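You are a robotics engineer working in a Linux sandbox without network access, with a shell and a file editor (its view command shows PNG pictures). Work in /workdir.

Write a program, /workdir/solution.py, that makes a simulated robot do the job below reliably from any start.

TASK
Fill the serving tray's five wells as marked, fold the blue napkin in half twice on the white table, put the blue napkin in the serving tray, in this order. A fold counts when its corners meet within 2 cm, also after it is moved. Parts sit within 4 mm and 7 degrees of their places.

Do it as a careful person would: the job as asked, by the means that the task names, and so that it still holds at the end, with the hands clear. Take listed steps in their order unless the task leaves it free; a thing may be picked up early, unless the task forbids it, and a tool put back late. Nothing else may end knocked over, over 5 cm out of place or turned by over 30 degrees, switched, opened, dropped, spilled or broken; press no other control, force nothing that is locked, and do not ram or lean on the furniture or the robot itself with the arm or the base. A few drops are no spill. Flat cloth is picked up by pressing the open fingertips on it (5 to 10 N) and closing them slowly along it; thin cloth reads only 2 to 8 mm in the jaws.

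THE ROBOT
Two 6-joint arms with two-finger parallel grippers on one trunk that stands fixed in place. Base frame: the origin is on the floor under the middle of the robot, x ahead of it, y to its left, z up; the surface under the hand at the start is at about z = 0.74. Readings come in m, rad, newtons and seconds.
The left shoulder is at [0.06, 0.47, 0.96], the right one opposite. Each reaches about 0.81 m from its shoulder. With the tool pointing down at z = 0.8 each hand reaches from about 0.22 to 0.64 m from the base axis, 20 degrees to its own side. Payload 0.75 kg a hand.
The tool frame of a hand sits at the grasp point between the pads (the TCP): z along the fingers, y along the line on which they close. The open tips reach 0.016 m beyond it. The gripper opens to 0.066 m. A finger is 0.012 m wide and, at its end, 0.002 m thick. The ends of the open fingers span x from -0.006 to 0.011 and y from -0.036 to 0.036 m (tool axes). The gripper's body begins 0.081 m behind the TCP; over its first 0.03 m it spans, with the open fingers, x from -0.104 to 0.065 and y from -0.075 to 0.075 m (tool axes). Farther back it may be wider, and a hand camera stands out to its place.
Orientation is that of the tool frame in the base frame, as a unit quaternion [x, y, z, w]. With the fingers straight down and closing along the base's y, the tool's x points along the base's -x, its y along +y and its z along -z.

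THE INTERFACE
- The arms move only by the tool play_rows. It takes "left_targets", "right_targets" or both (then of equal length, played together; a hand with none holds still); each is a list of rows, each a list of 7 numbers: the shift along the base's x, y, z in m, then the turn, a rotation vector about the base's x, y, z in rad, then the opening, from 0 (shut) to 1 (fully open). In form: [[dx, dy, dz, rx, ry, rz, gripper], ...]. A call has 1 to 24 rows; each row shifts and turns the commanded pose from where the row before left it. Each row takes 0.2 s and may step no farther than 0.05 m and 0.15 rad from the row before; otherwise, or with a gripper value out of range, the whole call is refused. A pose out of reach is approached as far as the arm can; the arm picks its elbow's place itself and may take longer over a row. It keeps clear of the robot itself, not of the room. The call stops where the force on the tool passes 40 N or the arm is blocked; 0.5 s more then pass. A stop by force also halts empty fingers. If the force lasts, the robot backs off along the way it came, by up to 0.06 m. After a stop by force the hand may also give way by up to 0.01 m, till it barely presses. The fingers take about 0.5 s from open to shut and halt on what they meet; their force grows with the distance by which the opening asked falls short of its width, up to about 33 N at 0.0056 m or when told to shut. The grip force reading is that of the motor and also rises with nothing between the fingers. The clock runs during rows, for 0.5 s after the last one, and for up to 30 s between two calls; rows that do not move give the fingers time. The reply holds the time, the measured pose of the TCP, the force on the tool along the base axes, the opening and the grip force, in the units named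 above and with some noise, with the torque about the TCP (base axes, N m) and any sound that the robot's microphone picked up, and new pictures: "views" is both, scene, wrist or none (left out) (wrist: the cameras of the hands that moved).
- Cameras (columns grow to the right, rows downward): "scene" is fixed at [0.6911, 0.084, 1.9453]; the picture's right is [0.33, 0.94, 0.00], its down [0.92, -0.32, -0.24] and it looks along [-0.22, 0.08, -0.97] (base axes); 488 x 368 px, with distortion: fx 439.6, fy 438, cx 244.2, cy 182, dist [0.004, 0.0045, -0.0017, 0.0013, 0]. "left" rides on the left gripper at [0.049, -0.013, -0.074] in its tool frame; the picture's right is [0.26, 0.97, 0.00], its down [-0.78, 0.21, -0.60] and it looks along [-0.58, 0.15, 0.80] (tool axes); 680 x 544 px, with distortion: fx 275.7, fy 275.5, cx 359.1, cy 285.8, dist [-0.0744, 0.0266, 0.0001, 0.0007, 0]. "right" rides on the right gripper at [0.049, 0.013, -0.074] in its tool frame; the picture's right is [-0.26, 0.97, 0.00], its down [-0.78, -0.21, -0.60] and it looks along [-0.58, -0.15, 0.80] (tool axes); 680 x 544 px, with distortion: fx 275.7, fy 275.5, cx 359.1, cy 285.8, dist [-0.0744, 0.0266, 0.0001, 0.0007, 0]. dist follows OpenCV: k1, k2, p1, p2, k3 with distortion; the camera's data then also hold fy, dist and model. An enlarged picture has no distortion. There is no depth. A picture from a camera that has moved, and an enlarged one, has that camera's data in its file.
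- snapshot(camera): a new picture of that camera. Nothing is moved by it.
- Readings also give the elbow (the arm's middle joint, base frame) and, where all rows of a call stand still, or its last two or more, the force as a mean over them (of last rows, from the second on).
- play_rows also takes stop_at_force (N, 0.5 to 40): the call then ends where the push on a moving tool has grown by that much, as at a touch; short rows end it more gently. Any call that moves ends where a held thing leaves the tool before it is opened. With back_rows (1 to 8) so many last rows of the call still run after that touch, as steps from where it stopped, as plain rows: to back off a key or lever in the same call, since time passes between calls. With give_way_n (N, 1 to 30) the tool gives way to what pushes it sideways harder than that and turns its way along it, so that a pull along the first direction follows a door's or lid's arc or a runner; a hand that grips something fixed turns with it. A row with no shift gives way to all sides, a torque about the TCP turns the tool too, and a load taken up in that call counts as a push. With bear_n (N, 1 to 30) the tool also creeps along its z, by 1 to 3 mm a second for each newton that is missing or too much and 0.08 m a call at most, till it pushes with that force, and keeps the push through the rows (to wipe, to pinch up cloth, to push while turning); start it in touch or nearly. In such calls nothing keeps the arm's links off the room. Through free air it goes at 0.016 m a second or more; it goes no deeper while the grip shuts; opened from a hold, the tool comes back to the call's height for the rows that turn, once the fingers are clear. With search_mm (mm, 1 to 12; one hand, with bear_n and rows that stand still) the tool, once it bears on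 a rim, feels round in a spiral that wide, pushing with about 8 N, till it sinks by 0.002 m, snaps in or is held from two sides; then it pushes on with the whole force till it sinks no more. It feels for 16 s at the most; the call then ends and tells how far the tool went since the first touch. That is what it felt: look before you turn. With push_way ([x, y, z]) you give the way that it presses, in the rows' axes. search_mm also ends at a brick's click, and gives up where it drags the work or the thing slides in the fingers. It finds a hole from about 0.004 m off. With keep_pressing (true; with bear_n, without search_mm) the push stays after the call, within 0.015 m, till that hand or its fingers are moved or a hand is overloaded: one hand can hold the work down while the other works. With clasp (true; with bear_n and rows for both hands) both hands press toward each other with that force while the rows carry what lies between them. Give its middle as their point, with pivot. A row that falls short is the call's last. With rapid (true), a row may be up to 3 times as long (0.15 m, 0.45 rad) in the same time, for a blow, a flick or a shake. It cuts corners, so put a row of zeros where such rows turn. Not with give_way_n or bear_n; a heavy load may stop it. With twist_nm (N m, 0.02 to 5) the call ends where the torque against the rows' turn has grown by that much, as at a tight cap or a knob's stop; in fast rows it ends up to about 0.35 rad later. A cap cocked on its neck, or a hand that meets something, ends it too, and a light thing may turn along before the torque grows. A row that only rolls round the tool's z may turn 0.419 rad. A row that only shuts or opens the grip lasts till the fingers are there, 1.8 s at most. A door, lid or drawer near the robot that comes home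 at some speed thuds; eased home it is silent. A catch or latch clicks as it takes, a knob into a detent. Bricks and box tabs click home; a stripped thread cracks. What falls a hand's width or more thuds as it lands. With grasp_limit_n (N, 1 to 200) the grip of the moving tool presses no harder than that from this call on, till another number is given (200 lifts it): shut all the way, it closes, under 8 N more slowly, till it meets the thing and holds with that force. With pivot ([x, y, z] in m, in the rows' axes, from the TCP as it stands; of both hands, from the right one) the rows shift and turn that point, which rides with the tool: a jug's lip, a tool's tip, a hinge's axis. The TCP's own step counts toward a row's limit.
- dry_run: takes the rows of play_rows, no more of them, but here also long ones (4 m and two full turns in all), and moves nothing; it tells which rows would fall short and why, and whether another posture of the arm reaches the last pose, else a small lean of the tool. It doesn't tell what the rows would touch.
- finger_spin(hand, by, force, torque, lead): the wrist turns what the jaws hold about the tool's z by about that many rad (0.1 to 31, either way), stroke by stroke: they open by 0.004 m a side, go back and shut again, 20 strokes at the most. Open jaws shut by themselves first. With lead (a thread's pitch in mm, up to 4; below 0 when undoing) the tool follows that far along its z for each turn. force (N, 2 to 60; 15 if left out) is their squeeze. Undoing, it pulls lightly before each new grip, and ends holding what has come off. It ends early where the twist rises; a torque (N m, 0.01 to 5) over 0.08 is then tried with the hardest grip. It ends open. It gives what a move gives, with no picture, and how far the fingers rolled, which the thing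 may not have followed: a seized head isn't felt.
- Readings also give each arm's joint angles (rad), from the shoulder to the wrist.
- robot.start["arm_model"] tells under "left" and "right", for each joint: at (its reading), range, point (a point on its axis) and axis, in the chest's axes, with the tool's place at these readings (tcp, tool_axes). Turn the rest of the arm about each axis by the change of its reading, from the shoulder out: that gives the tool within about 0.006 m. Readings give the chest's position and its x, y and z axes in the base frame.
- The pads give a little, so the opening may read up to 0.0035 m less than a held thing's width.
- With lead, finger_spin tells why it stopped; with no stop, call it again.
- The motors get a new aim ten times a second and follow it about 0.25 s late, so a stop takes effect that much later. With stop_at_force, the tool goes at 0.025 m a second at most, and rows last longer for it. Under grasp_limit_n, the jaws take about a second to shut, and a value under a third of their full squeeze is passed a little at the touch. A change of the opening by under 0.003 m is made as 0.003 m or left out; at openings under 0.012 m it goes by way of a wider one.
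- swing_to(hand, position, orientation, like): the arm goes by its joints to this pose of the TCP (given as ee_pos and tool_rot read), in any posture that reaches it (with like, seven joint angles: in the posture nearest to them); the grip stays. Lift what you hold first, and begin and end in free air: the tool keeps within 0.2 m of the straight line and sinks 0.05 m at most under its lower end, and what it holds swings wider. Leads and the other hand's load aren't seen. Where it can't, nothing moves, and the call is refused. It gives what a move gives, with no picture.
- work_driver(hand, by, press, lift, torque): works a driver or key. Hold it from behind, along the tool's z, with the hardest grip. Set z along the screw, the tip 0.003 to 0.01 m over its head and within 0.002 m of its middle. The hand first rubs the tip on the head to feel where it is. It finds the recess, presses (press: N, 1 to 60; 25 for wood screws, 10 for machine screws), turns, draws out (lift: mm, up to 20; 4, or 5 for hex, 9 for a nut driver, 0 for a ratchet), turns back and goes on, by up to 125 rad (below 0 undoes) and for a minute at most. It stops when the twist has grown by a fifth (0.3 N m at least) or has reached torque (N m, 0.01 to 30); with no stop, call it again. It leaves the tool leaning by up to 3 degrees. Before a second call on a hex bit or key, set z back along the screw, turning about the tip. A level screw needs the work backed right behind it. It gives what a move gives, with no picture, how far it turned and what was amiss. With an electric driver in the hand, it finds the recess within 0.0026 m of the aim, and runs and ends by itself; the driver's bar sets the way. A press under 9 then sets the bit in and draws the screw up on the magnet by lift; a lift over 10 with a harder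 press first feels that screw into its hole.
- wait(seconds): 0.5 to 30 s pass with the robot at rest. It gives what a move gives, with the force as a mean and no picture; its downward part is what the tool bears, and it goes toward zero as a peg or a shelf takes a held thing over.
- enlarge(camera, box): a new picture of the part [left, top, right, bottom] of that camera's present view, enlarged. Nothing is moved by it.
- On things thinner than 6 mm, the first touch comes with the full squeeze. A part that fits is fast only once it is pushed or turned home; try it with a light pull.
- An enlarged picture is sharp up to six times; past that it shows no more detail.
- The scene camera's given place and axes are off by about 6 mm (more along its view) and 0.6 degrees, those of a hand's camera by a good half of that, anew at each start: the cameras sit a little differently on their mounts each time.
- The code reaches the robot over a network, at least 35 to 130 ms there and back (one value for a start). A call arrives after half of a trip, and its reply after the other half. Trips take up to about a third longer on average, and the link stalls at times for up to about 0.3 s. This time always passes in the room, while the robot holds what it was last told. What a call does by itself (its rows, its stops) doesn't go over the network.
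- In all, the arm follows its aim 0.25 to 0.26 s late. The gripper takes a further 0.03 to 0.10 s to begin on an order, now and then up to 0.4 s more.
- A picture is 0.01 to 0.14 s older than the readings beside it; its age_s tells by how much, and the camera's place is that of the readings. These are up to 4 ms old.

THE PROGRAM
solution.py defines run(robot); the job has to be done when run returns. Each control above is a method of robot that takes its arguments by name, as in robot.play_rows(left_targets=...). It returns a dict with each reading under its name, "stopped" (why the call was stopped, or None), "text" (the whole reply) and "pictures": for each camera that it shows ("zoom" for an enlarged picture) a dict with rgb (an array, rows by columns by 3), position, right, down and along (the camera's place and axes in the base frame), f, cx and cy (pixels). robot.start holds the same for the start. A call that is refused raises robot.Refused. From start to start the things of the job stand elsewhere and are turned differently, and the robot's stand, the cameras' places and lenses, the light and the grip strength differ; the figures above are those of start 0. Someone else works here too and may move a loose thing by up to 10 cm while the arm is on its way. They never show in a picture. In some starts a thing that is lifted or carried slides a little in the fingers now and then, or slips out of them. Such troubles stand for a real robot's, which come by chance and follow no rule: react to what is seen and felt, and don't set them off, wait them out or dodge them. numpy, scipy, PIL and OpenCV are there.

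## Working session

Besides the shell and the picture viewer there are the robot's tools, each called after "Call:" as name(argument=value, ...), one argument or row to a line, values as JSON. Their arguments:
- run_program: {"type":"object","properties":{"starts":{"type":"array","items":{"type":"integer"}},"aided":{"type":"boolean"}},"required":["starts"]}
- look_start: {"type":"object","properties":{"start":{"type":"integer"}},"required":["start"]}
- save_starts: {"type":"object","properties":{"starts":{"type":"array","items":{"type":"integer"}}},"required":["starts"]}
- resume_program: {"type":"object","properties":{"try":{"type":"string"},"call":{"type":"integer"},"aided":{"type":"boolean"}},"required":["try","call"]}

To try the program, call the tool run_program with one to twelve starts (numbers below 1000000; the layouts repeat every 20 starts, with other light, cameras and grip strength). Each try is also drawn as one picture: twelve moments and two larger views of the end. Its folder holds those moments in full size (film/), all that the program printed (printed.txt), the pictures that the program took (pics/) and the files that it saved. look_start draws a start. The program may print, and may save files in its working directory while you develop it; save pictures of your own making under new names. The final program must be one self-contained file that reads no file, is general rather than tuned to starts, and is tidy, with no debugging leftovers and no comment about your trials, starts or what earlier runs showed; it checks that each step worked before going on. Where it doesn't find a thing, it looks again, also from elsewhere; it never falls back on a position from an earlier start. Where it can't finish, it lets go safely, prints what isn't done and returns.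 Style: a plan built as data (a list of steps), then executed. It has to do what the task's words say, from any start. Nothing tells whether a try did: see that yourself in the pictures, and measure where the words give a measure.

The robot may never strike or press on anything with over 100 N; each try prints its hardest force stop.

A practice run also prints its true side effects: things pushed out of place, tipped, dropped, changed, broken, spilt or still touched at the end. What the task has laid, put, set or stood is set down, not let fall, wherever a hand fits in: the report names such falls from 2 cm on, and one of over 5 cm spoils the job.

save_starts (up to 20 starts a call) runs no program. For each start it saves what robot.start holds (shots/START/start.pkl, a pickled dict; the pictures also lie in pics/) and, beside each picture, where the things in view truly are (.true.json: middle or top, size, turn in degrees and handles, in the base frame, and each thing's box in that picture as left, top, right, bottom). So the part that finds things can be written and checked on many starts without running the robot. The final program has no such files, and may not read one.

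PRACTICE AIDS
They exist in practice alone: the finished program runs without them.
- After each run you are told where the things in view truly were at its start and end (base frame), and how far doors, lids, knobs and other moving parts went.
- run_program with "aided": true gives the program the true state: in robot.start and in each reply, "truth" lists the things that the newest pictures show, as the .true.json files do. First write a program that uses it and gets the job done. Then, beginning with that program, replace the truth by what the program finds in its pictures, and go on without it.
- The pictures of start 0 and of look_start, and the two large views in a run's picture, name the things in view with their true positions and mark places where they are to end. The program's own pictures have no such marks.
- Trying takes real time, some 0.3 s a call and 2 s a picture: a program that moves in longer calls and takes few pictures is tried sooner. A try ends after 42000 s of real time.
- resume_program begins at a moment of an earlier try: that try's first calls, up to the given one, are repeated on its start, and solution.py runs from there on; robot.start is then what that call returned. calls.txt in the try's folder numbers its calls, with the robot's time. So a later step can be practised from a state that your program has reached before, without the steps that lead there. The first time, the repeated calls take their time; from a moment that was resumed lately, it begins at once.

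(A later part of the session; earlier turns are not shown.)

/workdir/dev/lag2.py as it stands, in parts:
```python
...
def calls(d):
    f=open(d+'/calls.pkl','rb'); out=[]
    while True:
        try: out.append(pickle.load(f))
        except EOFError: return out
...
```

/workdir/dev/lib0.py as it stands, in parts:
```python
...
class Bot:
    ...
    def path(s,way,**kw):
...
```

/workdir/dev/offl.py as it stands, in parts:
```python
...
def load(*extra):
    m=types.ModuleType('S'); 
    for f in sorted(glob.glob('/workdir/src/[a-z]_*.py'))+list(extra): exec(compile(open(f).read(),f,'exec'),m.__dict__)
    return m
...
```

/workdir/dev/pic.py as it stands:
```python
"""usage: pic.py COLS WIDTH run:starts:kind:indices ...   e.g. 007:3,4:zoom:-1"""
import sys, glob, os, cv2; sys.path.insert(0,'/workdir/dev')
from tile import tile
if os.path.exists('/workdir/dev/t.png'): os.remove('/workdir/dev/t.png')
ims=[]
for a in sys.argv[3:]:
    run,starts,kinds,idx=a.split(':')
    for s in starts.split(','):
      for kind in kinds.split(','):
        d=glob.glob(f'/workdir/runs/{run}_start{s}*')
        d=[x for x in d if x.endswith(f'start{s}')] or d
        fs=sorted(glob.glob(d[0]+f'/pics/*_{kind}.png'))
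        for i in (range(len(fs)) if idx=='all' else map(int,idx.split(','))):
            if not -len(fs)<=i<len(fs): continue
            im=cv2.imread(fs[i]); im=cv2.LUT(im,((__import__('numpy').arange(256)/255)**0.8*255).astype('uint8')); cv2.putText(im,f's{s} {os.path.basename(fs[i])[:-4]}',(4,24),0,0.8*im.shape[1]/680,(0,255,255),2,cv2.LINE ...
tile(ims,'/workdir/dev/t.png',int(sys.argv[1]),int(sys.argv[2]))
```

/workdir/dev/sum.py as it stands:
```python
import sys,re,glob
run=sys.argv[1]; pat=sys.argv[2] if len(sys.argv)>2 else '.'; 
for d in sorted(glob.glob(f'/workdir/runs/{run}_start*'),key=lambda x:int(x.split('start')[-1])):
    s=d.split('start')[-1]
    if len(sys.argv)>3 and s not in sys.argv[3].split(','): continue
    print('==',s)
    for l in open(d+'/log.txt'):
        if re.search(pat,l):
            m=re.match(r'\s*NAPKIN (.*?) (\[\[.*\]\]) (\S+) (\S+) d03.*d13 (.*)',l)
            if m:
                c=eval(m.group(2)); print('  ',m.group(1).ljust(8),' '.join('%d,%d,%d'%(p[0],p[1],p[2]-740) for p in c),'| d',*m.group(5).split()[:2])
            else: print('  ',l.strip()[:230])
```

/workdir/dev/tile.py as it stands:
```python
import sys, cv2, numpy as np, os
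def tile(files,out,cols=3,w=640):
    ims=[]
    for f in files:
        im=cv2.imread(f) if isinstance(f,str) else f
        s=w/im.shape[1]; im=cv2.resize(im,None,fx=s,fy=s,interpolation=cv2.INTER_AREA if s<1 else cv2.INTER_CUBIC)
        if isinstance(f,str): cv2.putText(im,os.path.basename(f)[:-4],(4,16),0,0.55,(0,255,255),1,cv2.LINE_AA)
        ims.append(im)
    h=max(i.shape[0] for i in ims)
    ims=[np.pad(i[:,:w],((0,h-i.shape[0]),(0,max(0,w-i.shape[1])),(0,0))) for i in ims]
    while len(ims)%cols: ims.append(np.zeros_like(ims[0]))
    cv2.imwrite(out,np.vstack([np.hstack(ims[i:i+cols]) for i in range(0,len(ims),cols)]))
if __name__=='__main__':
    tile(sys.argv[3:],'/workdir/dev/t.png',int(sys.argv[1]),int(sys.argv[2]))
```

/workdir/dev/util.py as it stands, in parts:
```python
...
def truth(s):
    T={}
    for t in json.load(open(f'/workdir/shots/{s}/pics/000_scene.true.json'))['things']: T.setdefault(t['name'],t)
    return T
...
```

View /workdir/dev/t.png

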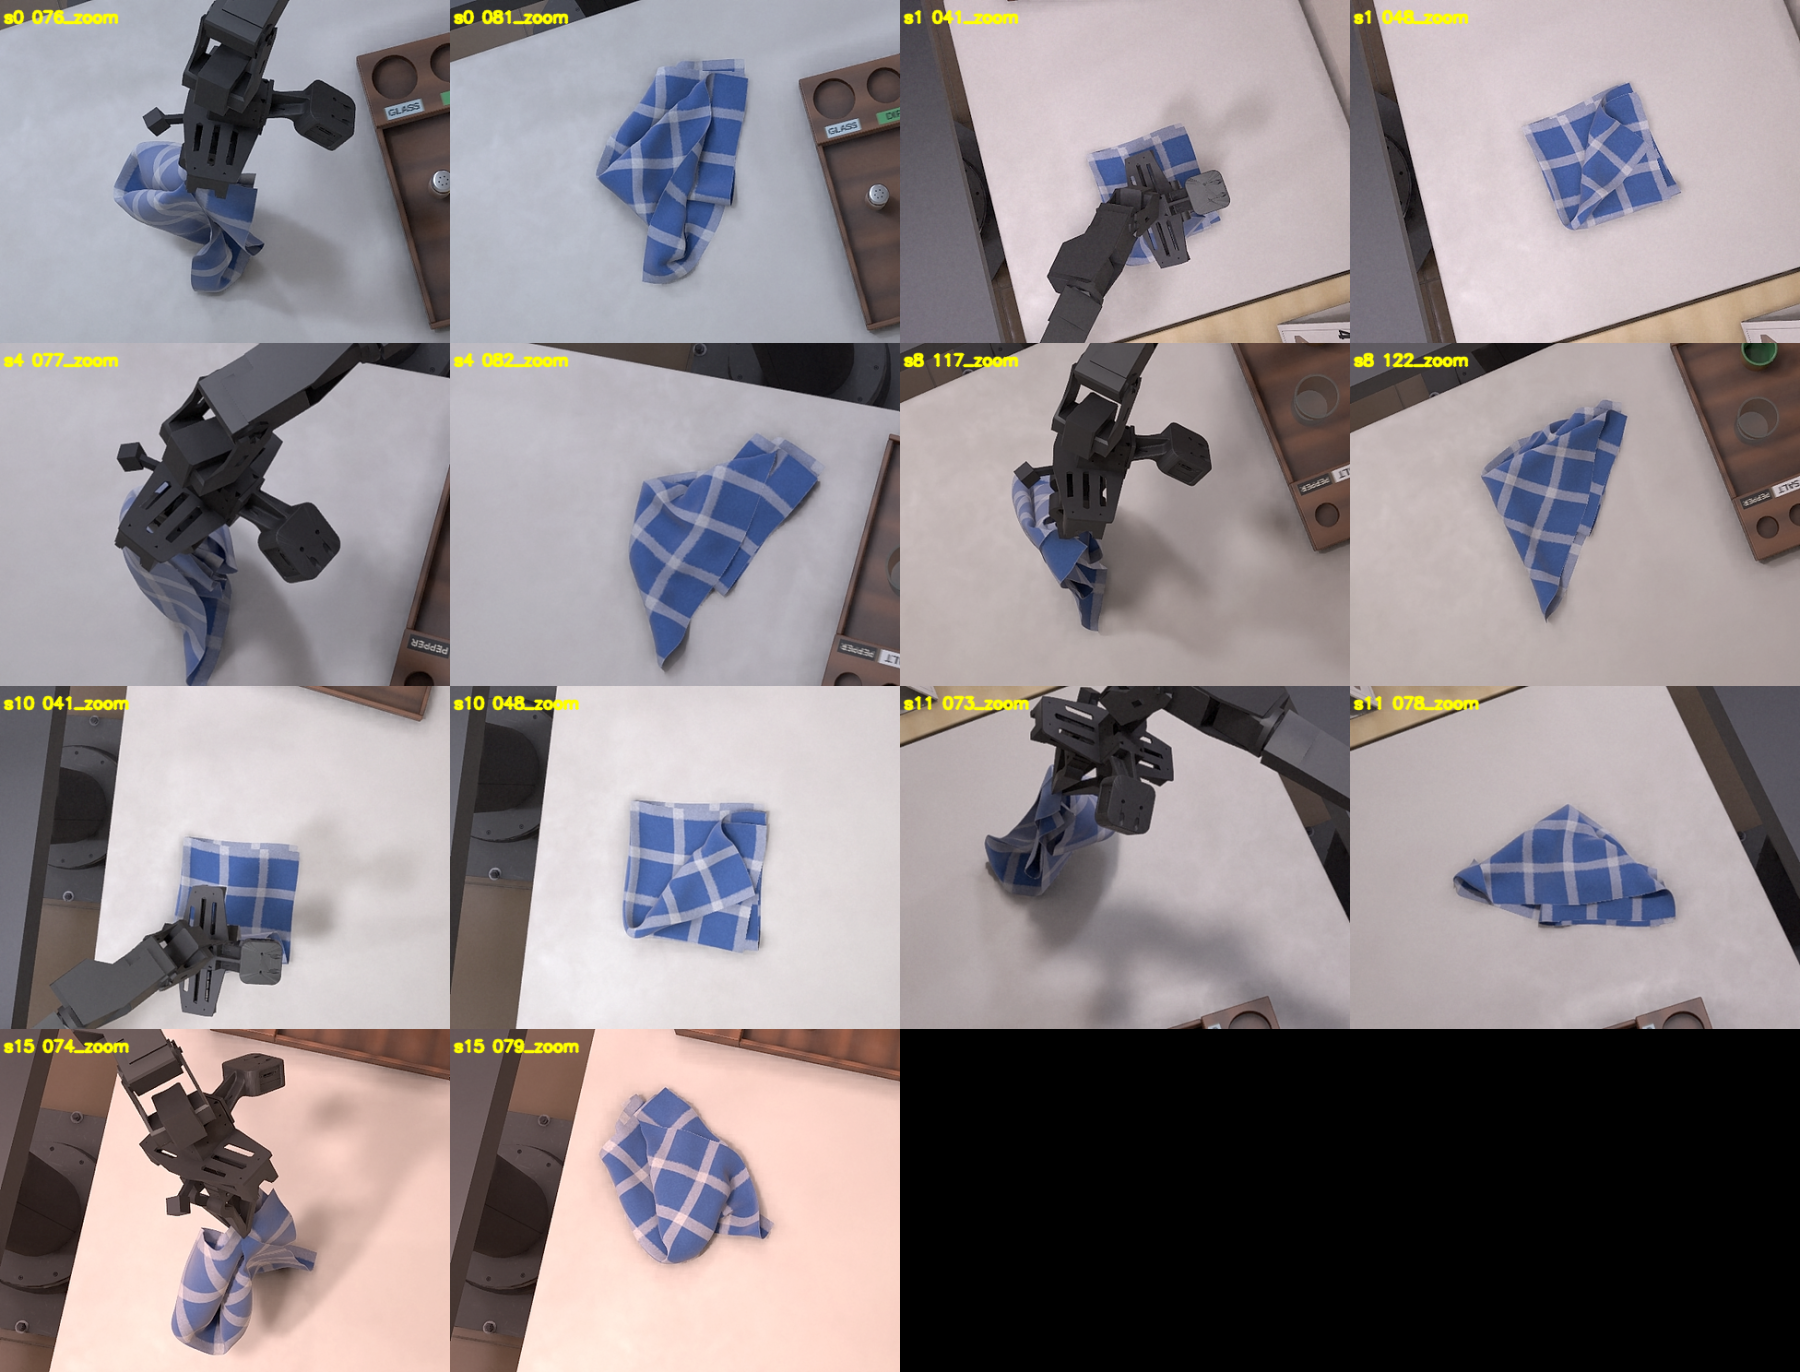

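```bash
cd /workdir && ls runs | sed 's/_start.*//' | uniq -c | tr '\n' ' '; echo; for r in 013 014 015 016 017 018 019 020 021; do echo "#### $r"; python3 dev/sum.py $r 'WORST|SPREAD (moved|fold2)' | grep -v '^==' | cut -c1-110 | grep -i moved | head -12; done; python3 - <<'E'
import sys; sys.path.insert(0,'dev')
import util, pickle
print(util.truth(0)['blue napkin'])
f=open('runs/022_start0/calls.pkl','rb'); L=[]
while True:
    try: L.append(pickle.load(f))
    except EOFError: break
for i in (47,-1):
    print([t for t in L[i][2]['truth'] if t['name']=='blue napkin'][0])
E
```

```text
      1 002       1 003       1 004       3 005       3 006      12 007      12 008       1 009       1 010       1 011      12 012      12 013      12 014      12 015       1 016       1 017      12 018      12 019      12 020      12 021      12 022 
#### 013
#### 014
   WORST moved 122 [[20, 38], [-32, 29], [-14, -79], [24, 11]]
   WORST moved 69 [[6, 36], [8, -3], [-16, -29], [2, -4]]
#### 015
   WORST moved 47 [[-8, 6], [12, -25], [-14, 14], [10, 5]]
   WORST moved 43 [[-10, -5], [12, -20], [2, 22], [-6, 3]]
#### 016
#### 017
#### 018
#### 019
#### 020
   SPREAD moved 189 [[5, 66, 1], [-26, 79, 1], [-13, -109, 0], [33, -36, 2]]
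   SPREAD moved 223 [[44, 81, 1], [-2, 104, 1], [-5, -68, 15], [-37, -116, 1]]
   SPREAD moved 59 [[-4, 22, 1], [-26, -10, 2], [-2, -7, 1], [32, -6, 1]]
   SPREAD moved 91 [[11, 29, 1], [-35, -50, 0], [-5, 30, 8], [29, -9, 1]]
   SPREAD moved 193 [[-9, 86, 1], [-43, 61, 1], [17, -46, 1], [35, -101, 21]]
   SPREAD moved 219 [[39, 132, 1], [28, -29, 1], [-16, -35, 1], [-52, -67, 8]]
   SPREAD moved 190 [[-16, 67, 1], [-64, 68, 1], [40, -43, 2], [40, -91, 9]]
   SPREAD moved 296 [[61, 148, 1], [21, 102, 1], [-30, -125, 1], [-53, -125, 18]]
   SPREAD moved 46 [[22, 7, 1], [-9, -3, 2], [-24, 0, 1], [11, -3, 5]]
   SPREAD moved 44 [[22, 5, 1], [-23, 2, 1], [-11, -2, 1], [12, -4, 2]]
   SPREAD moved 55 [[13, -26, 11], [-22, -13, 0], [3, 11, 1], [6, 28, 1]]
   SPREAD moved 105 [[13, 24, -14], [-61, -44, 1], [24, 3, 0], [24, 17, -14]]
#### 021
{'name': 'blue napkin', 'centre': [0.445, -0.02, 0.74], 'corners': [[0.622, 0.161, 0.741], [0.261, 0.169, 0.741], [0.259, -0.194, 0.741], [0.62, -0.203, 0.741]], 'top_z': 0.742, 'own_corners': [[0.261, 0.169, 0.741], [0.259, -0.194, 0.741], [0.62, -0.203, 0.741], [0.622, 0.161, 0.741]], 'lies_open': 1.0, 'box': [96, 134, 257, 299]}
{'name': 'blue napkin', 'centre': [0.489, -0.109, 0.746], 'corners': [[0.558, -0.006, 0.741], [0.391, -0.02, 0.741], [0.407, -0.188, 0.761], [0.574, -0.19, 0.75]], 'top_z': 0.778, 'own_corners': [[0.558, -0.006, 0.741], [0.567, -0.032, 0.749], [0.561, -0.014, 0.747], [0.558, -0.012, 0.744]], 'lies_open': 0.26}
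{'name': 'blue napkin', 'centre': [0.426, 0.025, 0.747], 'corners': [[0.333, 0.147, 0.741], [0.311, 0.034, 0.751], [0.569, -0.069, 0.741], [0.578, -0.012, 0.746]], 'top_z': 0.774, 'own_corners': [[0.333, 0.147, 0.741], [0.569, -0.069, 0.741], [0.361, 0.143, 0.743], [0.352, 0.142, 0.742]], 'lies_open': 0.31}Traceback (most recent call last):
  File "/workdir/dev/sum.py", line 7, in <module>
    for l in open(d+'/log.txt'):
             ~~~~^^^^^^^^^^^^^^
FileNotFoundError: [Errno 2] No such file or directory: '/workdir/runs/016_start0/log.txt'
Traceback (most recent call last):
  File "/workdir/dev/sum.py", line 7, in <module>
    for l in open(d+'/log.txt'):
             ~~~~^^^^^^^^^^^^^^
FileNotFoundError: [Errno 2] No such file or directory: '/workdir/runs/017_start1/log.txt'
```

```bash
cd /workdir && python3 dev/pic.py 6 320 020:0,1,2,3,4,5,7,8,9,10,11,13,15,18:zoom:-1 015:0,1,2,3,4,5,7,8,9,10,11,13:zoom:-1 2>&1 | tail -1; ls -d runs/020_* runs/015_*| tr '\n' ' '; python3 dev/sum.py 020 'VARIANT|SPREAD moved' | cut -c1-230; cat dev/e8.py | head -80
```

```text
IndexError: list index out of range
runs/015_start0 runs/015_start1 runs/015_start10 runs/015_start11 runs/015_start18 runs/015_start2 runs/015_start3 runs/015_start4 runs/015_start5 runs/015_start7 runs/015_start8 runs/015_start9 runs/020_start0 runs/020_start1 runs/020_start10 runs/020_start11 runs/020_start15 runs/020_start2 runs/020_start3 runs/020_start4 runs/020_start5 runs/020_start7 runs/020_start8 runs/020_start9 == 0
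   VARIANT {'twist': 0.0025, 'bias': -0.002} {'shift': 0.002, 'edge': 0.016, 'tube': 0.011, 'opening': 0.065, 'force': 5, 'taut': 0.0, 'way': 265, 'end': (0.425, -0.088)} {'from': 0.09, 'inset': 0.044, 'thick': 0.0025, 'force': 6,
   SPREAD moved 189 [[5, 66, 1], [-26, 79, 1], [-13, -109, 0], [33, -36, 2]]
   SPREAD moved 223 [[44, 81, 1], [-2, 104, 1], [-5, -68, 15], [-37, -116, 1]]
== 1
   VARIANT {'twist': 0.0025, 'bias': -0.002} {'shift': 0.002, 'edge': 0.024, 'tube': 0.018, 'opening': 0.065, 'force': 5, 'taut': 0.0, 'way': 265, 'end': (0.425, -0.088)} {'from': 0.09, 'inset': 0.044, 'thick': 0.0025, 'force': 9,
   SPREAD moved 59 [[-4, 22, 1], [-26, -10, 2], [-2, -7, 1], [32, -6, 1]]
   SPREAD moved 91 [[11, 29, 1], [-35, -50, 0], [-5, 30, 8], [29, -9, 1]]
== 2
   VARIANT {'twist': 0.0, 'bias': -0.002} {'shift': 0.002, 'edge': 0.016, 'tube': 0.026, 'opening': 0.065, 'force': 5, 'taut': 0.0, 'way': 265, 'end': (0.425, -0.088)} {'from': 0.06, 'inset': 0.044, 'thick': 0.0025, 'force': 6, 'r
   SPREAD moved 193 [[-9, 86, 1], [-43, 61, 1], [17, -46, 1], [35, -101, 21]]
   SPREAD moved 219 [[39, 132, 1], [28, -29, 1], [-16, -35, 1], [-52, -67, 8]]
== 3
   VARIANT {'twist': 0.004, 'bias': -0.002} {'shift': 0.002, 'edge': 0.024, 'tube': 0.011, 'opening': 0.065, 'force': 5, 'taut': 0.004, 'way': 265, 'end': (0.425, -0.088)} {'from': 0.06, 'inset': 0.044, 'thick': 0.0025, 'force': 9
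   SPREAD moved 190 [[-16, 67, 1], [-64, 68, 1], [40, -43, 2], [40, -91, 9]]
   SPREAD moved 296 [[61, 148, 1], [21, 102, 1], [-30, -125, 1], [-53, -125, 18]]
== 4
   VARIANT {'twist': 0.0025, 'bias': -0.002} {'shift': 0.002, 'edge': 0.016, 'tube': 0.018, 'opening': 0.058, 'force': 5, 'taut': 0.004, 'way': 265, 'end': (0.425, -0.088)} {'from': 0.09, 'inset': 0.052, 'thick': 0.0025, 'force': 
   SPREAD moved 46 [[22, 7, 1], [-9, -3, 2], [-24, 0, 1], [11, -3, 5]]
   SPREAD moved 44 [[22, 5, 1], [-23, 2, 1], [-11, -2, 1], [12, -4, 2]]
== 5
   VARIANT {'twist': 0.0025, 'bias': -0.002} {'shift': 0.002, 'edge': 0.024, 'tube': 0.026, 'opening': 0.058, 'force': 5, 'taut': 0.004, 'way': 265, 'end': (0.425, -0.088)} {'from': 0.09, 'inset': 0.052, 'thick': 0.0025, 'force': 
   SPREAD moved 55 [[13, -26, 11], [-22, -13, 0], [3, 11, 1], [6, 28, 1]]
   SPREAD moved 105 [[13, 24, -14], [-61, -44, 1], [24, 3, 0], [24, 17, -14]]
== 7
   VARIANT {'twist': 0.0, 'bias': -0.002} {'shift': 0.002, 'edge': 0.016, 'tube': 0.011, 'opening': 0.065, 'force': 8, 'taut': 0.0, 'way': 265, 'end': (0.425, -0.088)} {'from': 0.06, 'inset': 0.052, 'thick': 0.0025, 'force': 6, 'r
== 8
   VARIANT {'twist': 0.004, 'bias': -0.002} {'shift': 0.002, 'edge': 0.024, 'tube': 0.018, 'opening': 0.065, 'force': 8, 'taut': 0.0, 'way': 265, 'end': (0.425, -0.088)} {'from': 0.06, 'inset': 0.052, 'thick': 0.0025, 'force': 9, 
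== 9
   VARIANT {'twist': 0.0025, 'bias': -0.002} {'shift': 0.002, 'edge': 0.016, 'tube': 0.026, 'opening': 0.065, 'force': 8, 'taut': 0.0, 'way': 265, 'end': (0.425, -0.088)} {'from': 0.09, 'inset': 0.044, 'thick': 0.0025, 'force': 6,
   SPREAD moved 74 [[17, 0, 2], [-51, -6, 1], [23, 3, 1], [12, 3, 1]]
   SPREAD moved 85 [[25, -2, 1], [-58, -19, 4], [20, 12, 1], [14, 9, 2]]
== 10
   VARIANT {'twist': 0.0025, 'bias': -0.002} {'shift': 0.002, 'edge': 0.024, 'tube': 0.011, 'opening': 0.065, 'force': 8, 'taut': 0.004, 'way': 265, 'end': (0.425, -0.088)} {'from': 0.09, 'inset': 0.044, 'thick': 0.0025, 'force': 
   SPREAD moved 183 [[-3, 101, 1], [-26, 11, 4], [-43, -78, 1], [71, -34, 1]]
   SPREAD moved 177 [[35, 74, 13], [6, 44, 1], [-67, -16, 1], [26, -102, 1]]
== 11
   VARIANT {'twist': 0.0, 'bias': -0.002} {'shift': 0.002, 'edge': 0.016, 'tube': 0.018, 'opening': 0.058, 'force': 8, 'taut': 0.004, 'way': 265, 'end': (0.425, -0.088)} {'from': 0.06, 'inset': 0.044, 'thick': 0.0025, 'force': 6, 
   SPREAD moved 41 [[13, 2, 1], [-27, 0, 1], [10, 1, 1], [4, -4, 2]]
   SPREAD moved 72 [[20, 10, 1], [-45, -19, 0], [19, 2, 1], [5, 7, 1]]
== 15
   VARIANT {'twist': 0.004, 'bias': -0.002} {'shift': 0.002, 'edge': 0.024, 'tube': 0.026, 'opening': 0.058, 'force': 8, 'taut': 0.004, 'way': 265, 'end': (0.425, -0.088)} {'from': 0.06, 'inset': 0.044, 'thick': 0.0025, 'force': 9
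   SPREAD moved 28 [[8, 6, 1], [-8, -17, 1], [1, 1, 1], [-2, 10, 1]]
   SPREAD moved 96 [[23, 15, 0], [-65, -14, 2], [29, -2, 1], [13, 1, 1]]
class Nip:
    """one finger stays on the cloth at `exit`, the other comes along the table and pushes the edge up into a ridge"""
    def __init__(s, arm, exit, inward, opening, facing, thick=0.002, sweep=1.0, shut=0.0, lean=0.0):
        s.exit, s.inward, s.opening, s.thick, s.sweep, s.shut = exit, inward, opening, thick, sweep, shut
        yaw = heading(inward) + np.pi / 2; s.yaw = yaw + np.pi * (np.cos(yaw - facing) < 0)
        t = tip_at(exit - inward * opening / 2, pointing_down(s.yaw, lean)); s.tool = arm.leaning(t, t[:3, 1], 0.016); s.hover = 0.014
    def at(s, share):
        width = s.opening * (1 - share); angle = min(s.thick / max(width, 1e-3), 0.12)
        return nudged(s.tool, np.r_[s.inward * s.sweep * share * s.opening / 2, angle * np.cross(s.inward, UP)], apply(s.tool, TIP))
    @property
    def held(s): return pose(s.tool[:3, 3] + s.inward * s.opening / 2, s.tool)
def nip(body, cloth, grips, force, via=None, rows=10):
    body.move({a: (via or {}).get(a, []) + [a.leaning(raised(g.at(0), 0.08 if cloth else 0.04), g.tool[:3, 1], 0.004)] for a, g in grips.items()}, {a: g.opening for a, g in grips.items()}, rest=1, views="wrist")
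    if cloth:
        for a in grips: a.take_bearings(body.hand_view(a), lambda eye: cloth.edges)
    goals = {}
    for a, g in grips.items():
        t = g.at(0); out = level(a.bearing(t[:3, 3]))
        goals[a] = nudged(t, np.r_[UP * g.hover - (0.0015 + 0.0003 * force) * out, np.radians(0.6) * np.cross(UP, out)], apply(t, TIP))
    body.settle(goals, within=(0.0018, 0.008), tries=3)
    body.grip({a: g.opening for a, g in grips.items()}, rows=9, bear_n=force, push_way=DOWN, views="wrist")
    def log(tag, a, g, share):
        e = gap(g.at(share), a.tool); side = np.cross(g.inward, UP)
        note(tag, a.name, "in/side/z", 1e3 * np.array([e[:3] @ g.inward, e[:3] @ side, e[2]]), "tilt", round(np.degrees(e[3:] @ side), 1), "WIDTH", round(a.width * 1e3, 1)); return [1e3 * e[:3] @ g.inward, 1e3 * e[:3] @ side, 1e3 * e[2], np.degrees(e[3:] @ side), 1e3 * a.width]
    for a, g in grips.items(): g.pressed = log("pressed", a, g, 0)
    ways, widths = {}, {}
    for a, g in grips.items():
        widths[a] = list(np.linspace(g.opening, 0.013, rows + 1)[1:]) + [g.shut] * 4
        ways[a] = [nudged(a.aim, gap(g.at(0), g.at(1 - w / g.opening))) @ pose([0.001 * ((i + 1) % 2) * (i >= rows), 0, 0]) for i, w in enumerate(widths[a])]
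    body.play(ways, widths, bear_n=force, push_way=DOWN, views="wrist")
    for a, g in grips.items(): g.closed = log("closed", a, g, 1 - g.shut / g.opening)
def unnip(body, grips, rows=4):
    shares = np.linspace(0, 1, rows + 1)[1:]
    ways = {a: [nudged(a.aim, np.r_[-g.inward * (s * g.opening / 2 + 0.004), 0, 0, 0]) for s in shares] for a, g in grips.items()}
    body.play(ways, {a: list(np.linspace(0.016, g.opening, rows)) for a, g in grips.items()}, views="wrist")
def trial(robot):
    import json
    s = start_number(); body = Body(Spy(robot)); L, R = body.left, body.right; rng = np.random.default_rng(s)
    fold1(body, (0.345, -0.07), yaw1=np.radians(0))
    park(body, (L, R), 0.0); c = look(body, "fold1", TABLE_Z + 0.0035, table_points((0.24, -0.32), (0.6, 0.2)))
    kinds = {L: s % 3, R: (s + s // 3) % 3}; pairs = {L: [0, 3], R: [1, 2]}
    for cycle in range(6):
        before = seen_corners(); force = (5, 9)[(cycle + s) % 2]; grips, recs = {}, {}
        if cycle == 0: left = unit((before[[0, 3]].mean(0) - before[[1, 2]].mean(0)) * [1, 1, 0]); across = np.cross(left, UP)
        for a in (L, R):
            along = left if a is L else -left; axes = np.array([along, across, UP]); local = (before[pairs[a]] - [0, 0, TABLE_Z]) @ axes.T
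            inner, outer = local.min(0) * [1, 1, 0] @ axes + UP * TABLE_Z, local.max(0) * [1, 1, 0] @ axes + UP * TABLE_Z
            v = dict(kind=kinds[a], force=force, shut=rng.choice([0, 0.0035]), thick=rng.choice([0.0012, 0.0026]), height=rng.choice([0.006, 0.018]), inset=rng.choice([0.030, 0.042]), sweep=rng.choice([0.7, 1.05, 1.05]))
            out = (along, across, unit(along + across))[v["kind"]]
            exit = (inner - v["inset"] * along - 0.02 * across, inner - v["inset"] * across - 0.02 * along, inner - (v["inset"] + 0.008) * out)[v["kind"]]
            opening = min(0.065, max((before[pairs[a]] - exit) @ out) + 0.007)
            grips[a] = Nip(a, exit + UP * 0.003, -out, opening, a.bearing(exit), v["thick"], v["sweep"], v["shut"])
            recs[a] = dict(v, arm=a.name, start=s, cycle=cycle, opening=opening, axes=axes, exit=exit, before=before[pairs[a]])
        nip(body, c if cycle == 0 else None, grips, force)
        for a in grips: recs[a].update(closed_c=seen_corners()[pairs[a]], pressed=grips[a].pressed, closed=grips[a].closed, pic=CALLS[0])
        body.move({a: pose(g.held[:3, 3] + g.inward * 0.008 + UP * 0.045, g.held) for a, g in grips.items()}, step=0.02, rest=1, views="wrist")
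        for a in grips: recs[a].update(lifted=seen_corners()[pairs[a]], tip=apply(a.tool, TIP), width=a.width)
        body.move({a: pose(g.held[:3, 3] - g.inward * 0.004 + UP * (recs[a]["height"] - 0.006), g.held) for a, g in grips.items()}, step=0.02, rest=1, views="wrist")
        for a in grips: recs[a].update(low=seen_corners()[pairs[a]], low_tip=apply(a.tool, TIP))
        unnip(body, grips)
        for a in grips: recs[a].update(opened=seen_corners()[pairs[a]])
        body.move({a: a.leaning(raised(a.tool, 0.07), spare=0.004) for a in grips}, step=0.025, views="wrist"); nap("released")
        for a in grips:
            recs[a].update(after=seen_corners()[pairs[a]], last_pic=CALLS[0]); say("REC", json.dumps({k: np.asarray(v).tolist() for k, v in recs[a].items()}))
    park(body, (L, R), 0.0); look(body, "end", TABLE_Z + 0.0035, table_points((0.24, -0.32), (0.6, 0.2)))
```

```bash
cd /workdir && python3 dev/pic.py 6 320 020:0,1,2,3,4,5,9,10,11,15:zoom:-3,-2,-1; grep -n "def \|moved" dev/e9.py | head -30
```

```text
1:def spread(tag, along):
4:def pairs(tag, along):
7:def crease_spots(L, R, tube, edge):
17:def fold2(body, v):
35:def transport(body, c, out, side, v, end, way):
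45:    def go(frames, step, **k): body.move({L: [L.leaning(f @ rel, spare=0.012) for f in frames]}, step=step, **k)
46:    def back(d, h, r=0.0): return end @ pose([-d, 0, h], turn([0, r, 0]))
54:    park(body, (L,), 0.0); c = look(body, "moved", TABLE_Z + 0.006, table_points((0.26, -0.2), (0.6, 0.2)))
55:    side = level(way + np.sign(np.cross(out, side)[2]) * np.pi / 2); spread("moved", side)
57:def trial(robot):
```

View /workdir/dev/t.png

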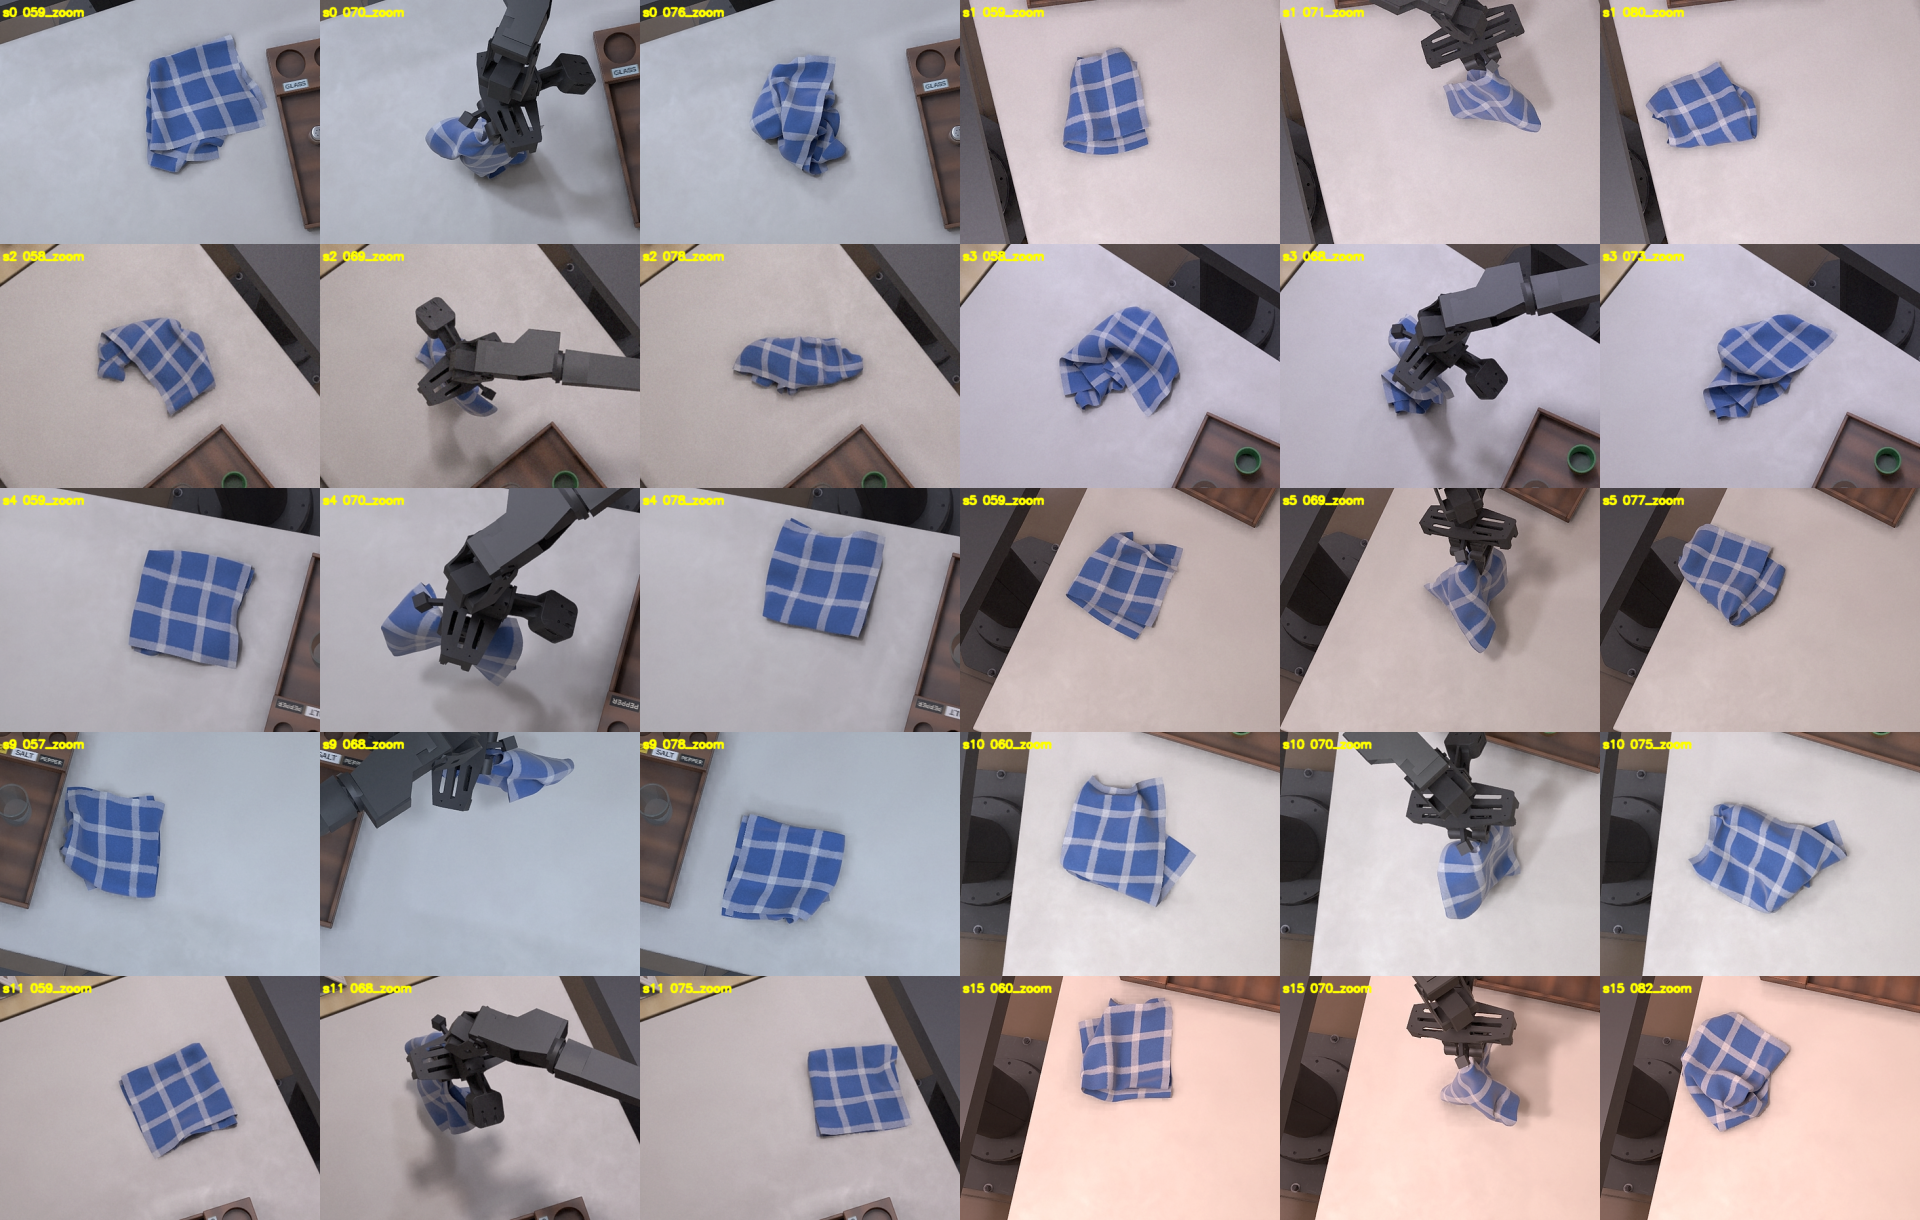

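```bash
cd /workdir && grep -h -i -B1 -A3 "refus\|TROUBLE" runs/021_start{0,1,2}/log.txt | cut -c1-420 | head -40; python3 dev/sum.py 022 'nose|goal|heading|seen' 0,1,4,8,10,11,15 | cut -c1-150
```

```text
== 0
   seen [436.6 -32.8] -0.6 [374.7 374.6] 1.006 36
   seen [436.8 -66.5] 0.2 [192.6 376.6] 0.515 18
   nose [ 341.  -227.1  740. ] side [ 365.6 -255.   740. ] width 184.06673776886532
   seen [ 464.3 -141.5] 1.6 [181.8 204.3] 0.226 7
   heading 90.35152001134571
   goal [506.4 -63.6 740. ]
   seen [ 468.9 -117.1] 3.5 [187.4 193. ] 0.254 2
   nose [372.1 -62.  740. ] side [392.9 -32.7 740. ] width 186.92426110873504
   seen [428.6  -5.1] -26.4 [305.7 182.9] 0.29 0
== 1
   seen [480.9 -92.1] -10.3 [377.9 372. ] 1.001 36
   seen [441.5 -62.5] 0.4 [191.1 374.4] 0.506 18
   nose [ 348.  -238.1  740. ] side [ 371.1 -250.   740. ] width 181.274892529137
   seen [466.5 -90. ] 0.0 [181. 104.] 0.093 2
   heading 90.0
   goal [512.3 -64.4 740. ]
   seen [ 472.6 -116.1] 4.5 [185.1 183.9] 0.24 2
   nose [375.8 -50.6 740. ] side [396.3 -36.9 740. ] width 183.94380273972126
== 4
   seen [482.   -3.3] 6.2 [377.9 372.2] 1.0 36
   seen [454.  -48.9] 0.3 [192.2 375.3] 0.51 18
   nose [ 359.  -224.6  740. ] side [ 383.1 -236.5  740. ] width 182.22862046016277
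   seen [ 486.5 -129.9] 1.0 [181.8 218.2] 0.243 7
   heading 90.32010114116365
   goal [534.8 -49.6 740. ]
   seen [495.3 -99.1] 6.5 [187.4 194.5] 0.254 2
   nose [396.  -30.1 740. ] side [413.8 -16.  740. ] width 184.5346631721993
   seen [443.1  20.7] -27.4 [298.2 162.4] 0.233 1
== 8
   seen [416.2 -80.5] -8.5 [375.5 370.8] 0.993 36
   seen [439.2 -50.6] -0.6 [191.6 374.5] 0.507 18
   nose [ 342.  -208.8  740. ] side [ 366.1 -237.   740. ] width 181.96618748181513
   seen [ 460.9 -116.2] -0.6 [181.4 178. ] 0.172 3
   heading 89.99999749552184
   goal [502.3 -54.4 740. ]
   seen [ 466.  -120.5] 0.0 [190. 189.] 0.248 2
   nose [371. -58. 740.] side [392. -30. 740.] width 190.00000000000006
   seen [ 466.5 -119.9] -1.0 [189.4 188.1] 0.248 2
   nose [373.5 -58.6 740. ] side [394.5 -29.  740. ] width 188.7253446407346
   seen [424.8  12.1] 1.4 [243.2 221.9] 0.248 3
== 10
   seen [494.1 -89.9] -5.4 [378.4 373.2] 1.006 36
   seen [424.6 -75. ] 0.4 [193.1 379.2] 0.517 18
   nose [ 330.  -247.1  740. ] side [ 352.2 -265.   740. ] width 184.21029850587087
   seen [ 449.3 -135.3] -0.9 [184.1 180.7] 0.172 3
   heading 90.77421992851029
   goal [495.2 -73.3 740. ]
   seen [ 454.1 -131.5] 1.0 [184.  193.3] 0.251 2
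   nose [361.1 -61.3 740. ] side [381.5 -43.  740. ] width 182.62463777319306
== 11
   seen [471.4  12.4] 6.8 [371.9 365.3] 0.966 36
   seen [445.5 -35.5] 0.0 [189. 371.] 0.495 18
   nose [ 351. -192.  740.] side [ 375. -220.  740.] width 180.00000000000006
   seen [ 467.6 -122.4] -1.4 [179.4 223.9] 0.264 3
   heading 89.34893745705195
   goal [512.5 -50.6 740. ]
   seen [468.5 -92. ] 0.0 [185. 198.] 0.243 2
   nose [376. -38. 740.] side [399. -10. 740.] width 185.00000000000006
   seen [438.4  29.4] -42.5 [298.9 174.8] 0.247 1
== 15
   seen [510.1 -24.3] -2.2 [375.4 370.4] 0.986 36
   seen [457.7 -57.6] -0.6 [190.6 372.5] 0.506 18
   nose [ 361.  -230.8  740. ] side [ 383.2 -243.   740. ] width 181.81844873141597
   seen [ 479.2 -127.1] -0.8 [180.6 186.3] 0.108 2
   heading 89.16362364597722
   goal [526.1 -64.3 740. ]
   seen [ 482.  -119.5] 0.0 [182. 189.] 0.241 1
   nose [392. -41. 740.] side [412. -29. 740.] width 178.00000000000006
   seen [422.7  23.2] 34.1 [166.4 244.1] 0.233 1
```

```bash
cd /workdir && for s in 0 1 2; do tail -n 8 runs/021_start$s/log.txt | cut -c1-330; echo; done; grep -n "^\[" runs/022_start0/log.txt | sed -n '17,80p' | cut -c1-150
```

```text
AT slid tip off [-1.1 -2.8  4.1] corners [[92, 356, 1], [96, -10, 1], [94, -19, 1], [94, 346, 2]] top 0.755 w 54.3
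[27] t=59.7 (648) | r [ 476.4 -222.9  777.5] F[-6.6 -0.8  3.2] T[  1. -15.  -4.] w54.7 
AT slid tip off [-1.2  0.8  4.3] corners [[46, 350, 1], [49, -14, 4], [47, -23, 9], [48, 340, 2]] top 0.756 w 54.7
[28] t=61.7 (673) | r [ 475.2 -233.6  763. ] F[-2.1  0.7  3. ] T[17.  6. -3.] w1.9 
AT shut tip off [-1.4  2.1  5.7] corners [[47, 345, 1], [49, -16, 12], [47, -24, 19], [50, 336, 2]] top 0.766 w 1.9
    corner across, depth 47.61252607765945 19.84884802877061
[29] t=63.5 (693) | r [ 476.  -249.8  832.2] F[ 6.   1.4 -4.9] T[  1. -12.  -2.] w1.9 
HELD [[-48, -19, -12], [-46, -16, -24]] w 1.9

[27] t=61.0 (618) | r [ 450.3 -220.6  775.5] F[-4.5 -1.4  0.3] T[  8. -10.   6.] w54.6 
AT slid tip off [-1.6  0.5  2.8] corners [[75, 354, 1], [77, -12, 1], [76, -23, 2], [74, 344, 2]] top 0.759 w 54.6
[28] t=63.0 (640) | r [ 450.  -217.2  774.9] F[-6.3 -0.5  5.3] T[ -3. -10.  -7.] w54.2 
[29] t=65.1 (661) | r [ 449.6 -231.9  762.2] F[-0.1  1.8  5.1] T[-4.  5. -4.] w1.8 
AT shut tip off [-0.2  1.2  6.8] corners [[73, 346, 1], [75, -17, 8], [74, -27, 15], [73, 336, 2]] top 0.767 w 1.8
    corner across, depth 75.11845112440206 18.735187527554647
[30] t=66.9 (680) | r [ 448.8 -247.5  831.2] F[ 6.4  2.8 -5.4] T[ -3. -14.  -9.] w1.8 
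HELD [[-32, -56, 10], [-54, -45, -16]] w 1.8

[27] t=59.9 (637) | r [ 459.6 -227.3  776.7] F[1.4 0.3 0.1] T[-11.  10.   0.] w54.2 stops so far: 1, the hardest at 41 N stopped in row 6 (right hand): the force on the tool passed its limit at 41 N (the readings are from after the stop); the commanded pose is now the measured one stopped in row 6 (right hand): the force on the 
AT slid tip off [-15.2   1.7   3.6] corners [[75, 351, 1], [76, -15, 1], [76, -26, 2], [77, 342, 2]] top 0.759 w 54.2
[28] t=61.9 (660) | r [ 457.6 -225.5  776.9] F[-6.3 -2.1  4.5] T[ -6. -12. -11.] w54.6 stops so far: 1, the hardest at 41 N 
[29] t=64.0 (685) | r [ 453.3 -232.8  762. ] F[-2.   0.6  3.1] T[24. 19. -4.] w1.8 stops so far: 1, the hardest at 41 N 
AT shut tip off [-4.8  5.   5.3] corners [[81, 346, 1], [81, -21, 6], [81, -30, 10], [83, 336, 2]] top 0.766 w 1.8
    corner across, depth 77.82924206300964 20.782092806378664
[30] t=65.8 (705) | r [ 456.5 -249.4  833.1] F[ 6.5  3.4 -5.7] T[  3. -14.  -4.] w1.8 stops so far: 1, the hardest at 41 N 
HELD [[-27, -60, 14], [-40, -60, -3]] w 1.8

38:[19] t=43.7 (334) | r [ 362.  -231.   842.6] F[1.9 1.3 4.3] T[-3. 15.  3.] w54.7 
40:[20] t=45.3 (339) | r [ 320.2 -230.6  801.4] F[1.6 1.3 3.1] T[-7. 15. 13.] w54.7 
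42:[21] t=46.5 (343) | r [ 324.9 -231.6  780.6] F[-2.2 -3.3  4.1] T[-10.  -9.  -2.] w54.7 
44:[22] t=48.5 (349) | r [ 324.5 -231.6  775.4] F[-3.7 -3.5  7.4] T[-7. 28. 14.] w54.0 
46:[23] t=51.7 (367) | r [ 356.  -220.9  775.7] F[-10.2  -3.1   9.4] T[ 7. 32. -9.] w54.0 
48:[24] t=54.5 (404) | r [ 382.8 -232.2  776.4] F[-5.6  0.7  6.3] T[ 5.  1. -2.] w54.3 
50:[25] t=56.6 (434) | r [ 422.7 -227.3  776.6] F[ 4.4  1.4 -2.7] T[ 2. 13. -3.] w54.3 stops so far: 1, the hardest at 46 N stopped in row 8 (right ha
52:[26] t=59.3 (469) | r [ 477.2 -230.6  776.9] F[-4.2 -0.8  4.2] T[-14.  -1.  -3.] w54.3 stops so far: 1, the hardest at 46 N 
53:[27] t=61.3 (499) | r [ 472.6 -241.9  763.1] F[ 2.   2.3 -2.2] T[13. -4. -2.] w1.9 stops so far: 1, the hardest at 46 N 
56:[28] t=62.5 (516) | r [ 473.6 -247.7  788. ] F[ 6.6  0.9 -5.8] T[11.  4.  4.] w1.9 stops so far: 1, the hardest at 46 N 
58:[29] t=64.9 (548) | r [ 473.9 -252.7  843. ] F[-0.1 -0.1 -4.4] T[ 2. -4. -6.] w1.9 stops so far: 1, the hardest at 46 N 
61:[30] t=67.8 (581) | r [ 472.5 -268.7  947.9] F[ 1.1  0.2 -4.5] T[ 9. -6. -5.] w1.9 stops so far: 1, the hardest at 46 N 
63:[31] t=69.8 (603) | r [ 473.5 -165.9  906.5] F[-4.5 -7.   0.6] T[10. -1.  8.] w1.9 stops so far: 1, the hardest at 46 N 
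68:[33] t=72.8 (640) | r [505.1 -83.  785.8] F[-5.6 -8.3  2. ] T[6. 3. 7.] w1.9 stops so far: 1, the hardest at 46 N 
70:[34] t=74.5 (660) | r [504.6 -64.  770.2] F[-5.1 -7.9  6.8] T[-5. 12.  2.] w1.9 stops so far: 1, the hardest at 46 N 
73:[35] t=75.9 (678) | r [502.2 -39.4 764. ] F[ -7.3 -10.5   4.1] T[ 8. -6. -3.] w46.0 stops so far: 1, the hardest at 46 N 
75:[36] t=77.5 (695) | r [495.9 -41.9 818.3] F[ 0.7  1.1 -4.1] T[ 8. -7. -2.] w46.0 stops so far: 1, the hardest at 46 N 
76:[37] t=80.9 (705) | r [ 243.9 -489.3 1027.2] F[3.8 0.3 2.2] T[ -6.  -4. -10.] w46.0 stops so far: 1, the hardest at 46 N 
81:[39] t=84.2 (715) | l [383.7  77.5 944.9] F[-8.7  8.6 -2.1] T[  3. -13. -13.] w61.6 stops so far: 1, the hardest at 46 N 
82:[40] t=88.4 (724) | l [406.8 -50.3 871.8] F[-3.2 13.1  1.2] T[-6. -9. -8.] w61.6 stops so far: 1, the hardest at 46 N 
83:[41] t=89.3 (728) | l [394.4 -58.8 844.3] F[-2.2  7.5  2.2] T[7. 8. 8.] w61.6 stops so far: 1, the hardest at 46 N 
85:[42] t=91.0 (733) | l [353.4 -63.2 807.7] F[ 1.3 -2.9  2.7] T[  2.  14. -11.] w61.6 stops so far: 1, the hardest at 46 N 
87:[43] t=92.2 (737) | l [356.2 -57.9 780.8] F[-2.9  7.2  4. ] T[8. 6. 9.] w61.6 stops so far: 1, the hardest at 46 N 
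89:[44] t=94.2 (742) | l [356.6 -58.5 778.5] F[-3.8  9.4  7.1] T[  9.  16. -13.] w61.2 stops so far: 1, the hardest at 46 N 
91:[45] t=97.4 (756) | l [380.8 -68.3 778.6] F[-6.5  9.5  7.9] T[-5. 13. 18.] w61.2 stops so far: 1, the hardest at 46 N 
93:[46] t=100.2 (793) | l [404.6 -64.1 777.4] F[-0.6 -7.1  0.7] T[ 3.  9. 12.] w61.2 stops so far: 1, the hardest at 46 N 
95:[47] t=103.4 (831) | l [496.8 -50.9 777.4] F[-9.7  4.   7.5] T[-6. 15. 12.] w61.6 stops so far: 1, the hardest at 46 N 
97:[48] t=105.9 (865) | l [507.6 -43.8 777.1] F[-11.3   7.5   5.4] T[ -5. -15.  10.] w61.2 stops so far: 1, the hardest at 46 N 
98:[49] t=106.9 (879) | l [508.2 -39.2 767.3] F[ 9.5 -9.  -2.9] T[-9. 16.  0.] w37.2 left hand out of reach, approached as far as the arm can: row 2 (
99:[50] t=107.8 (891) | l [506.  -36.7 762.4] F[ 9.1 -6.9 -4.4] T[-5.  8. -5.] w25.1 left hand out of reach, approached as far as the arm can: row 1 (
100:[51] t=109.1 (904) | l [504.7 -33.9 757.8] F[ 6.7 -4.6  0.4] T[ -6. -16.   4.] w13.3 left hand out of reach, approached as far as the arm can: row
101:[52] t=110.4 (928) | l [504.1 -32.8 758. ] F[12.  -8.1 -0.3] T[-3. 13. -2.] w3.4 left hand out of reach, approached as far as the arm can: row 1 (
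102:[53] t=111.2 (939) | l [502.7 -31.5 758.1] F[10.6 -8.  -1.5] T[-3.  3. -6.] w3.4 left hand out of reach, approached as far as the arm can: row 1 (
103:[54] t=111.9 (950) | l [503.  -29.2 758.3] F[10.4 -7.8 -0.4] T[-9. 13.  1.] w3.4 left hand out of reach, approached as far as the arm can: row 1 (
106:[55] t=113.3 (968) | l [499.  -27.9 793.2] F[ 8.2 -7.4 -7.4] T[  0.   4. -10.] w2.3 stops so far: 1, the hardest at 46 N 
108:[56] t=115.0 (988) | l [574.6 -26.6 852.4] F[-4.5  3.5  6.8] T[-3.  4. -4.] w2.3 left hand out of reach, approached as far as the arm can: row 5 (
109:[57] t=118.9 (1021) | l [499.2 -25.6 855.9] F[-11.2  11.7  -0.4] T[ -7. -13.   9.] w2.3 stops so far: 1, the hardest at 46 N 
112:[58] t=121.3 (1049) | l [ 500.1  -35.9 1006.2] F[ 2.3 -0.5 -4.5] T[-8. -6. -3.] w2.3 stops so far: 1, the hardest at 46 N 
114:[59] t=123.7 (1071) | l [ 507.4   -1.4 1003.3] F[-6.   4.8 -4.6] T[  4. -15.  -9.] w2.3 stops so far: 1, the hardest at 46 N 
115:[61] t=128.8 (1132) | l [340.1  84.1 769.8] F[ 5.7 -6.4 -3.3] T[ 7.  3. -5.] w2.7 stops so far: 1, the hardest at 46 N 
117:[62] t=130.2 (1155) | l [316.5  95.1 770.1] F[ 4.6 -6.5 -4.9] T[13.  2.  0.] w46.4 stops so far: 1, the hardest at 46 N 
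119:[63] t=131.9 (1165) | l [313.2  96.2 846.5] F[ 0.   0.8 -4.7] T[-5. -4.  1.] w46.4 stops so far: 1, the hardest at 46 N 
120:[64] t=134.9 (1173) | l [ 237.4  549.6 1005.2] F[-4.  -2.9 -3.6] T[ -2. -11.  11.] w46.4 stops so far: 1, the hardest at 46 N 
```

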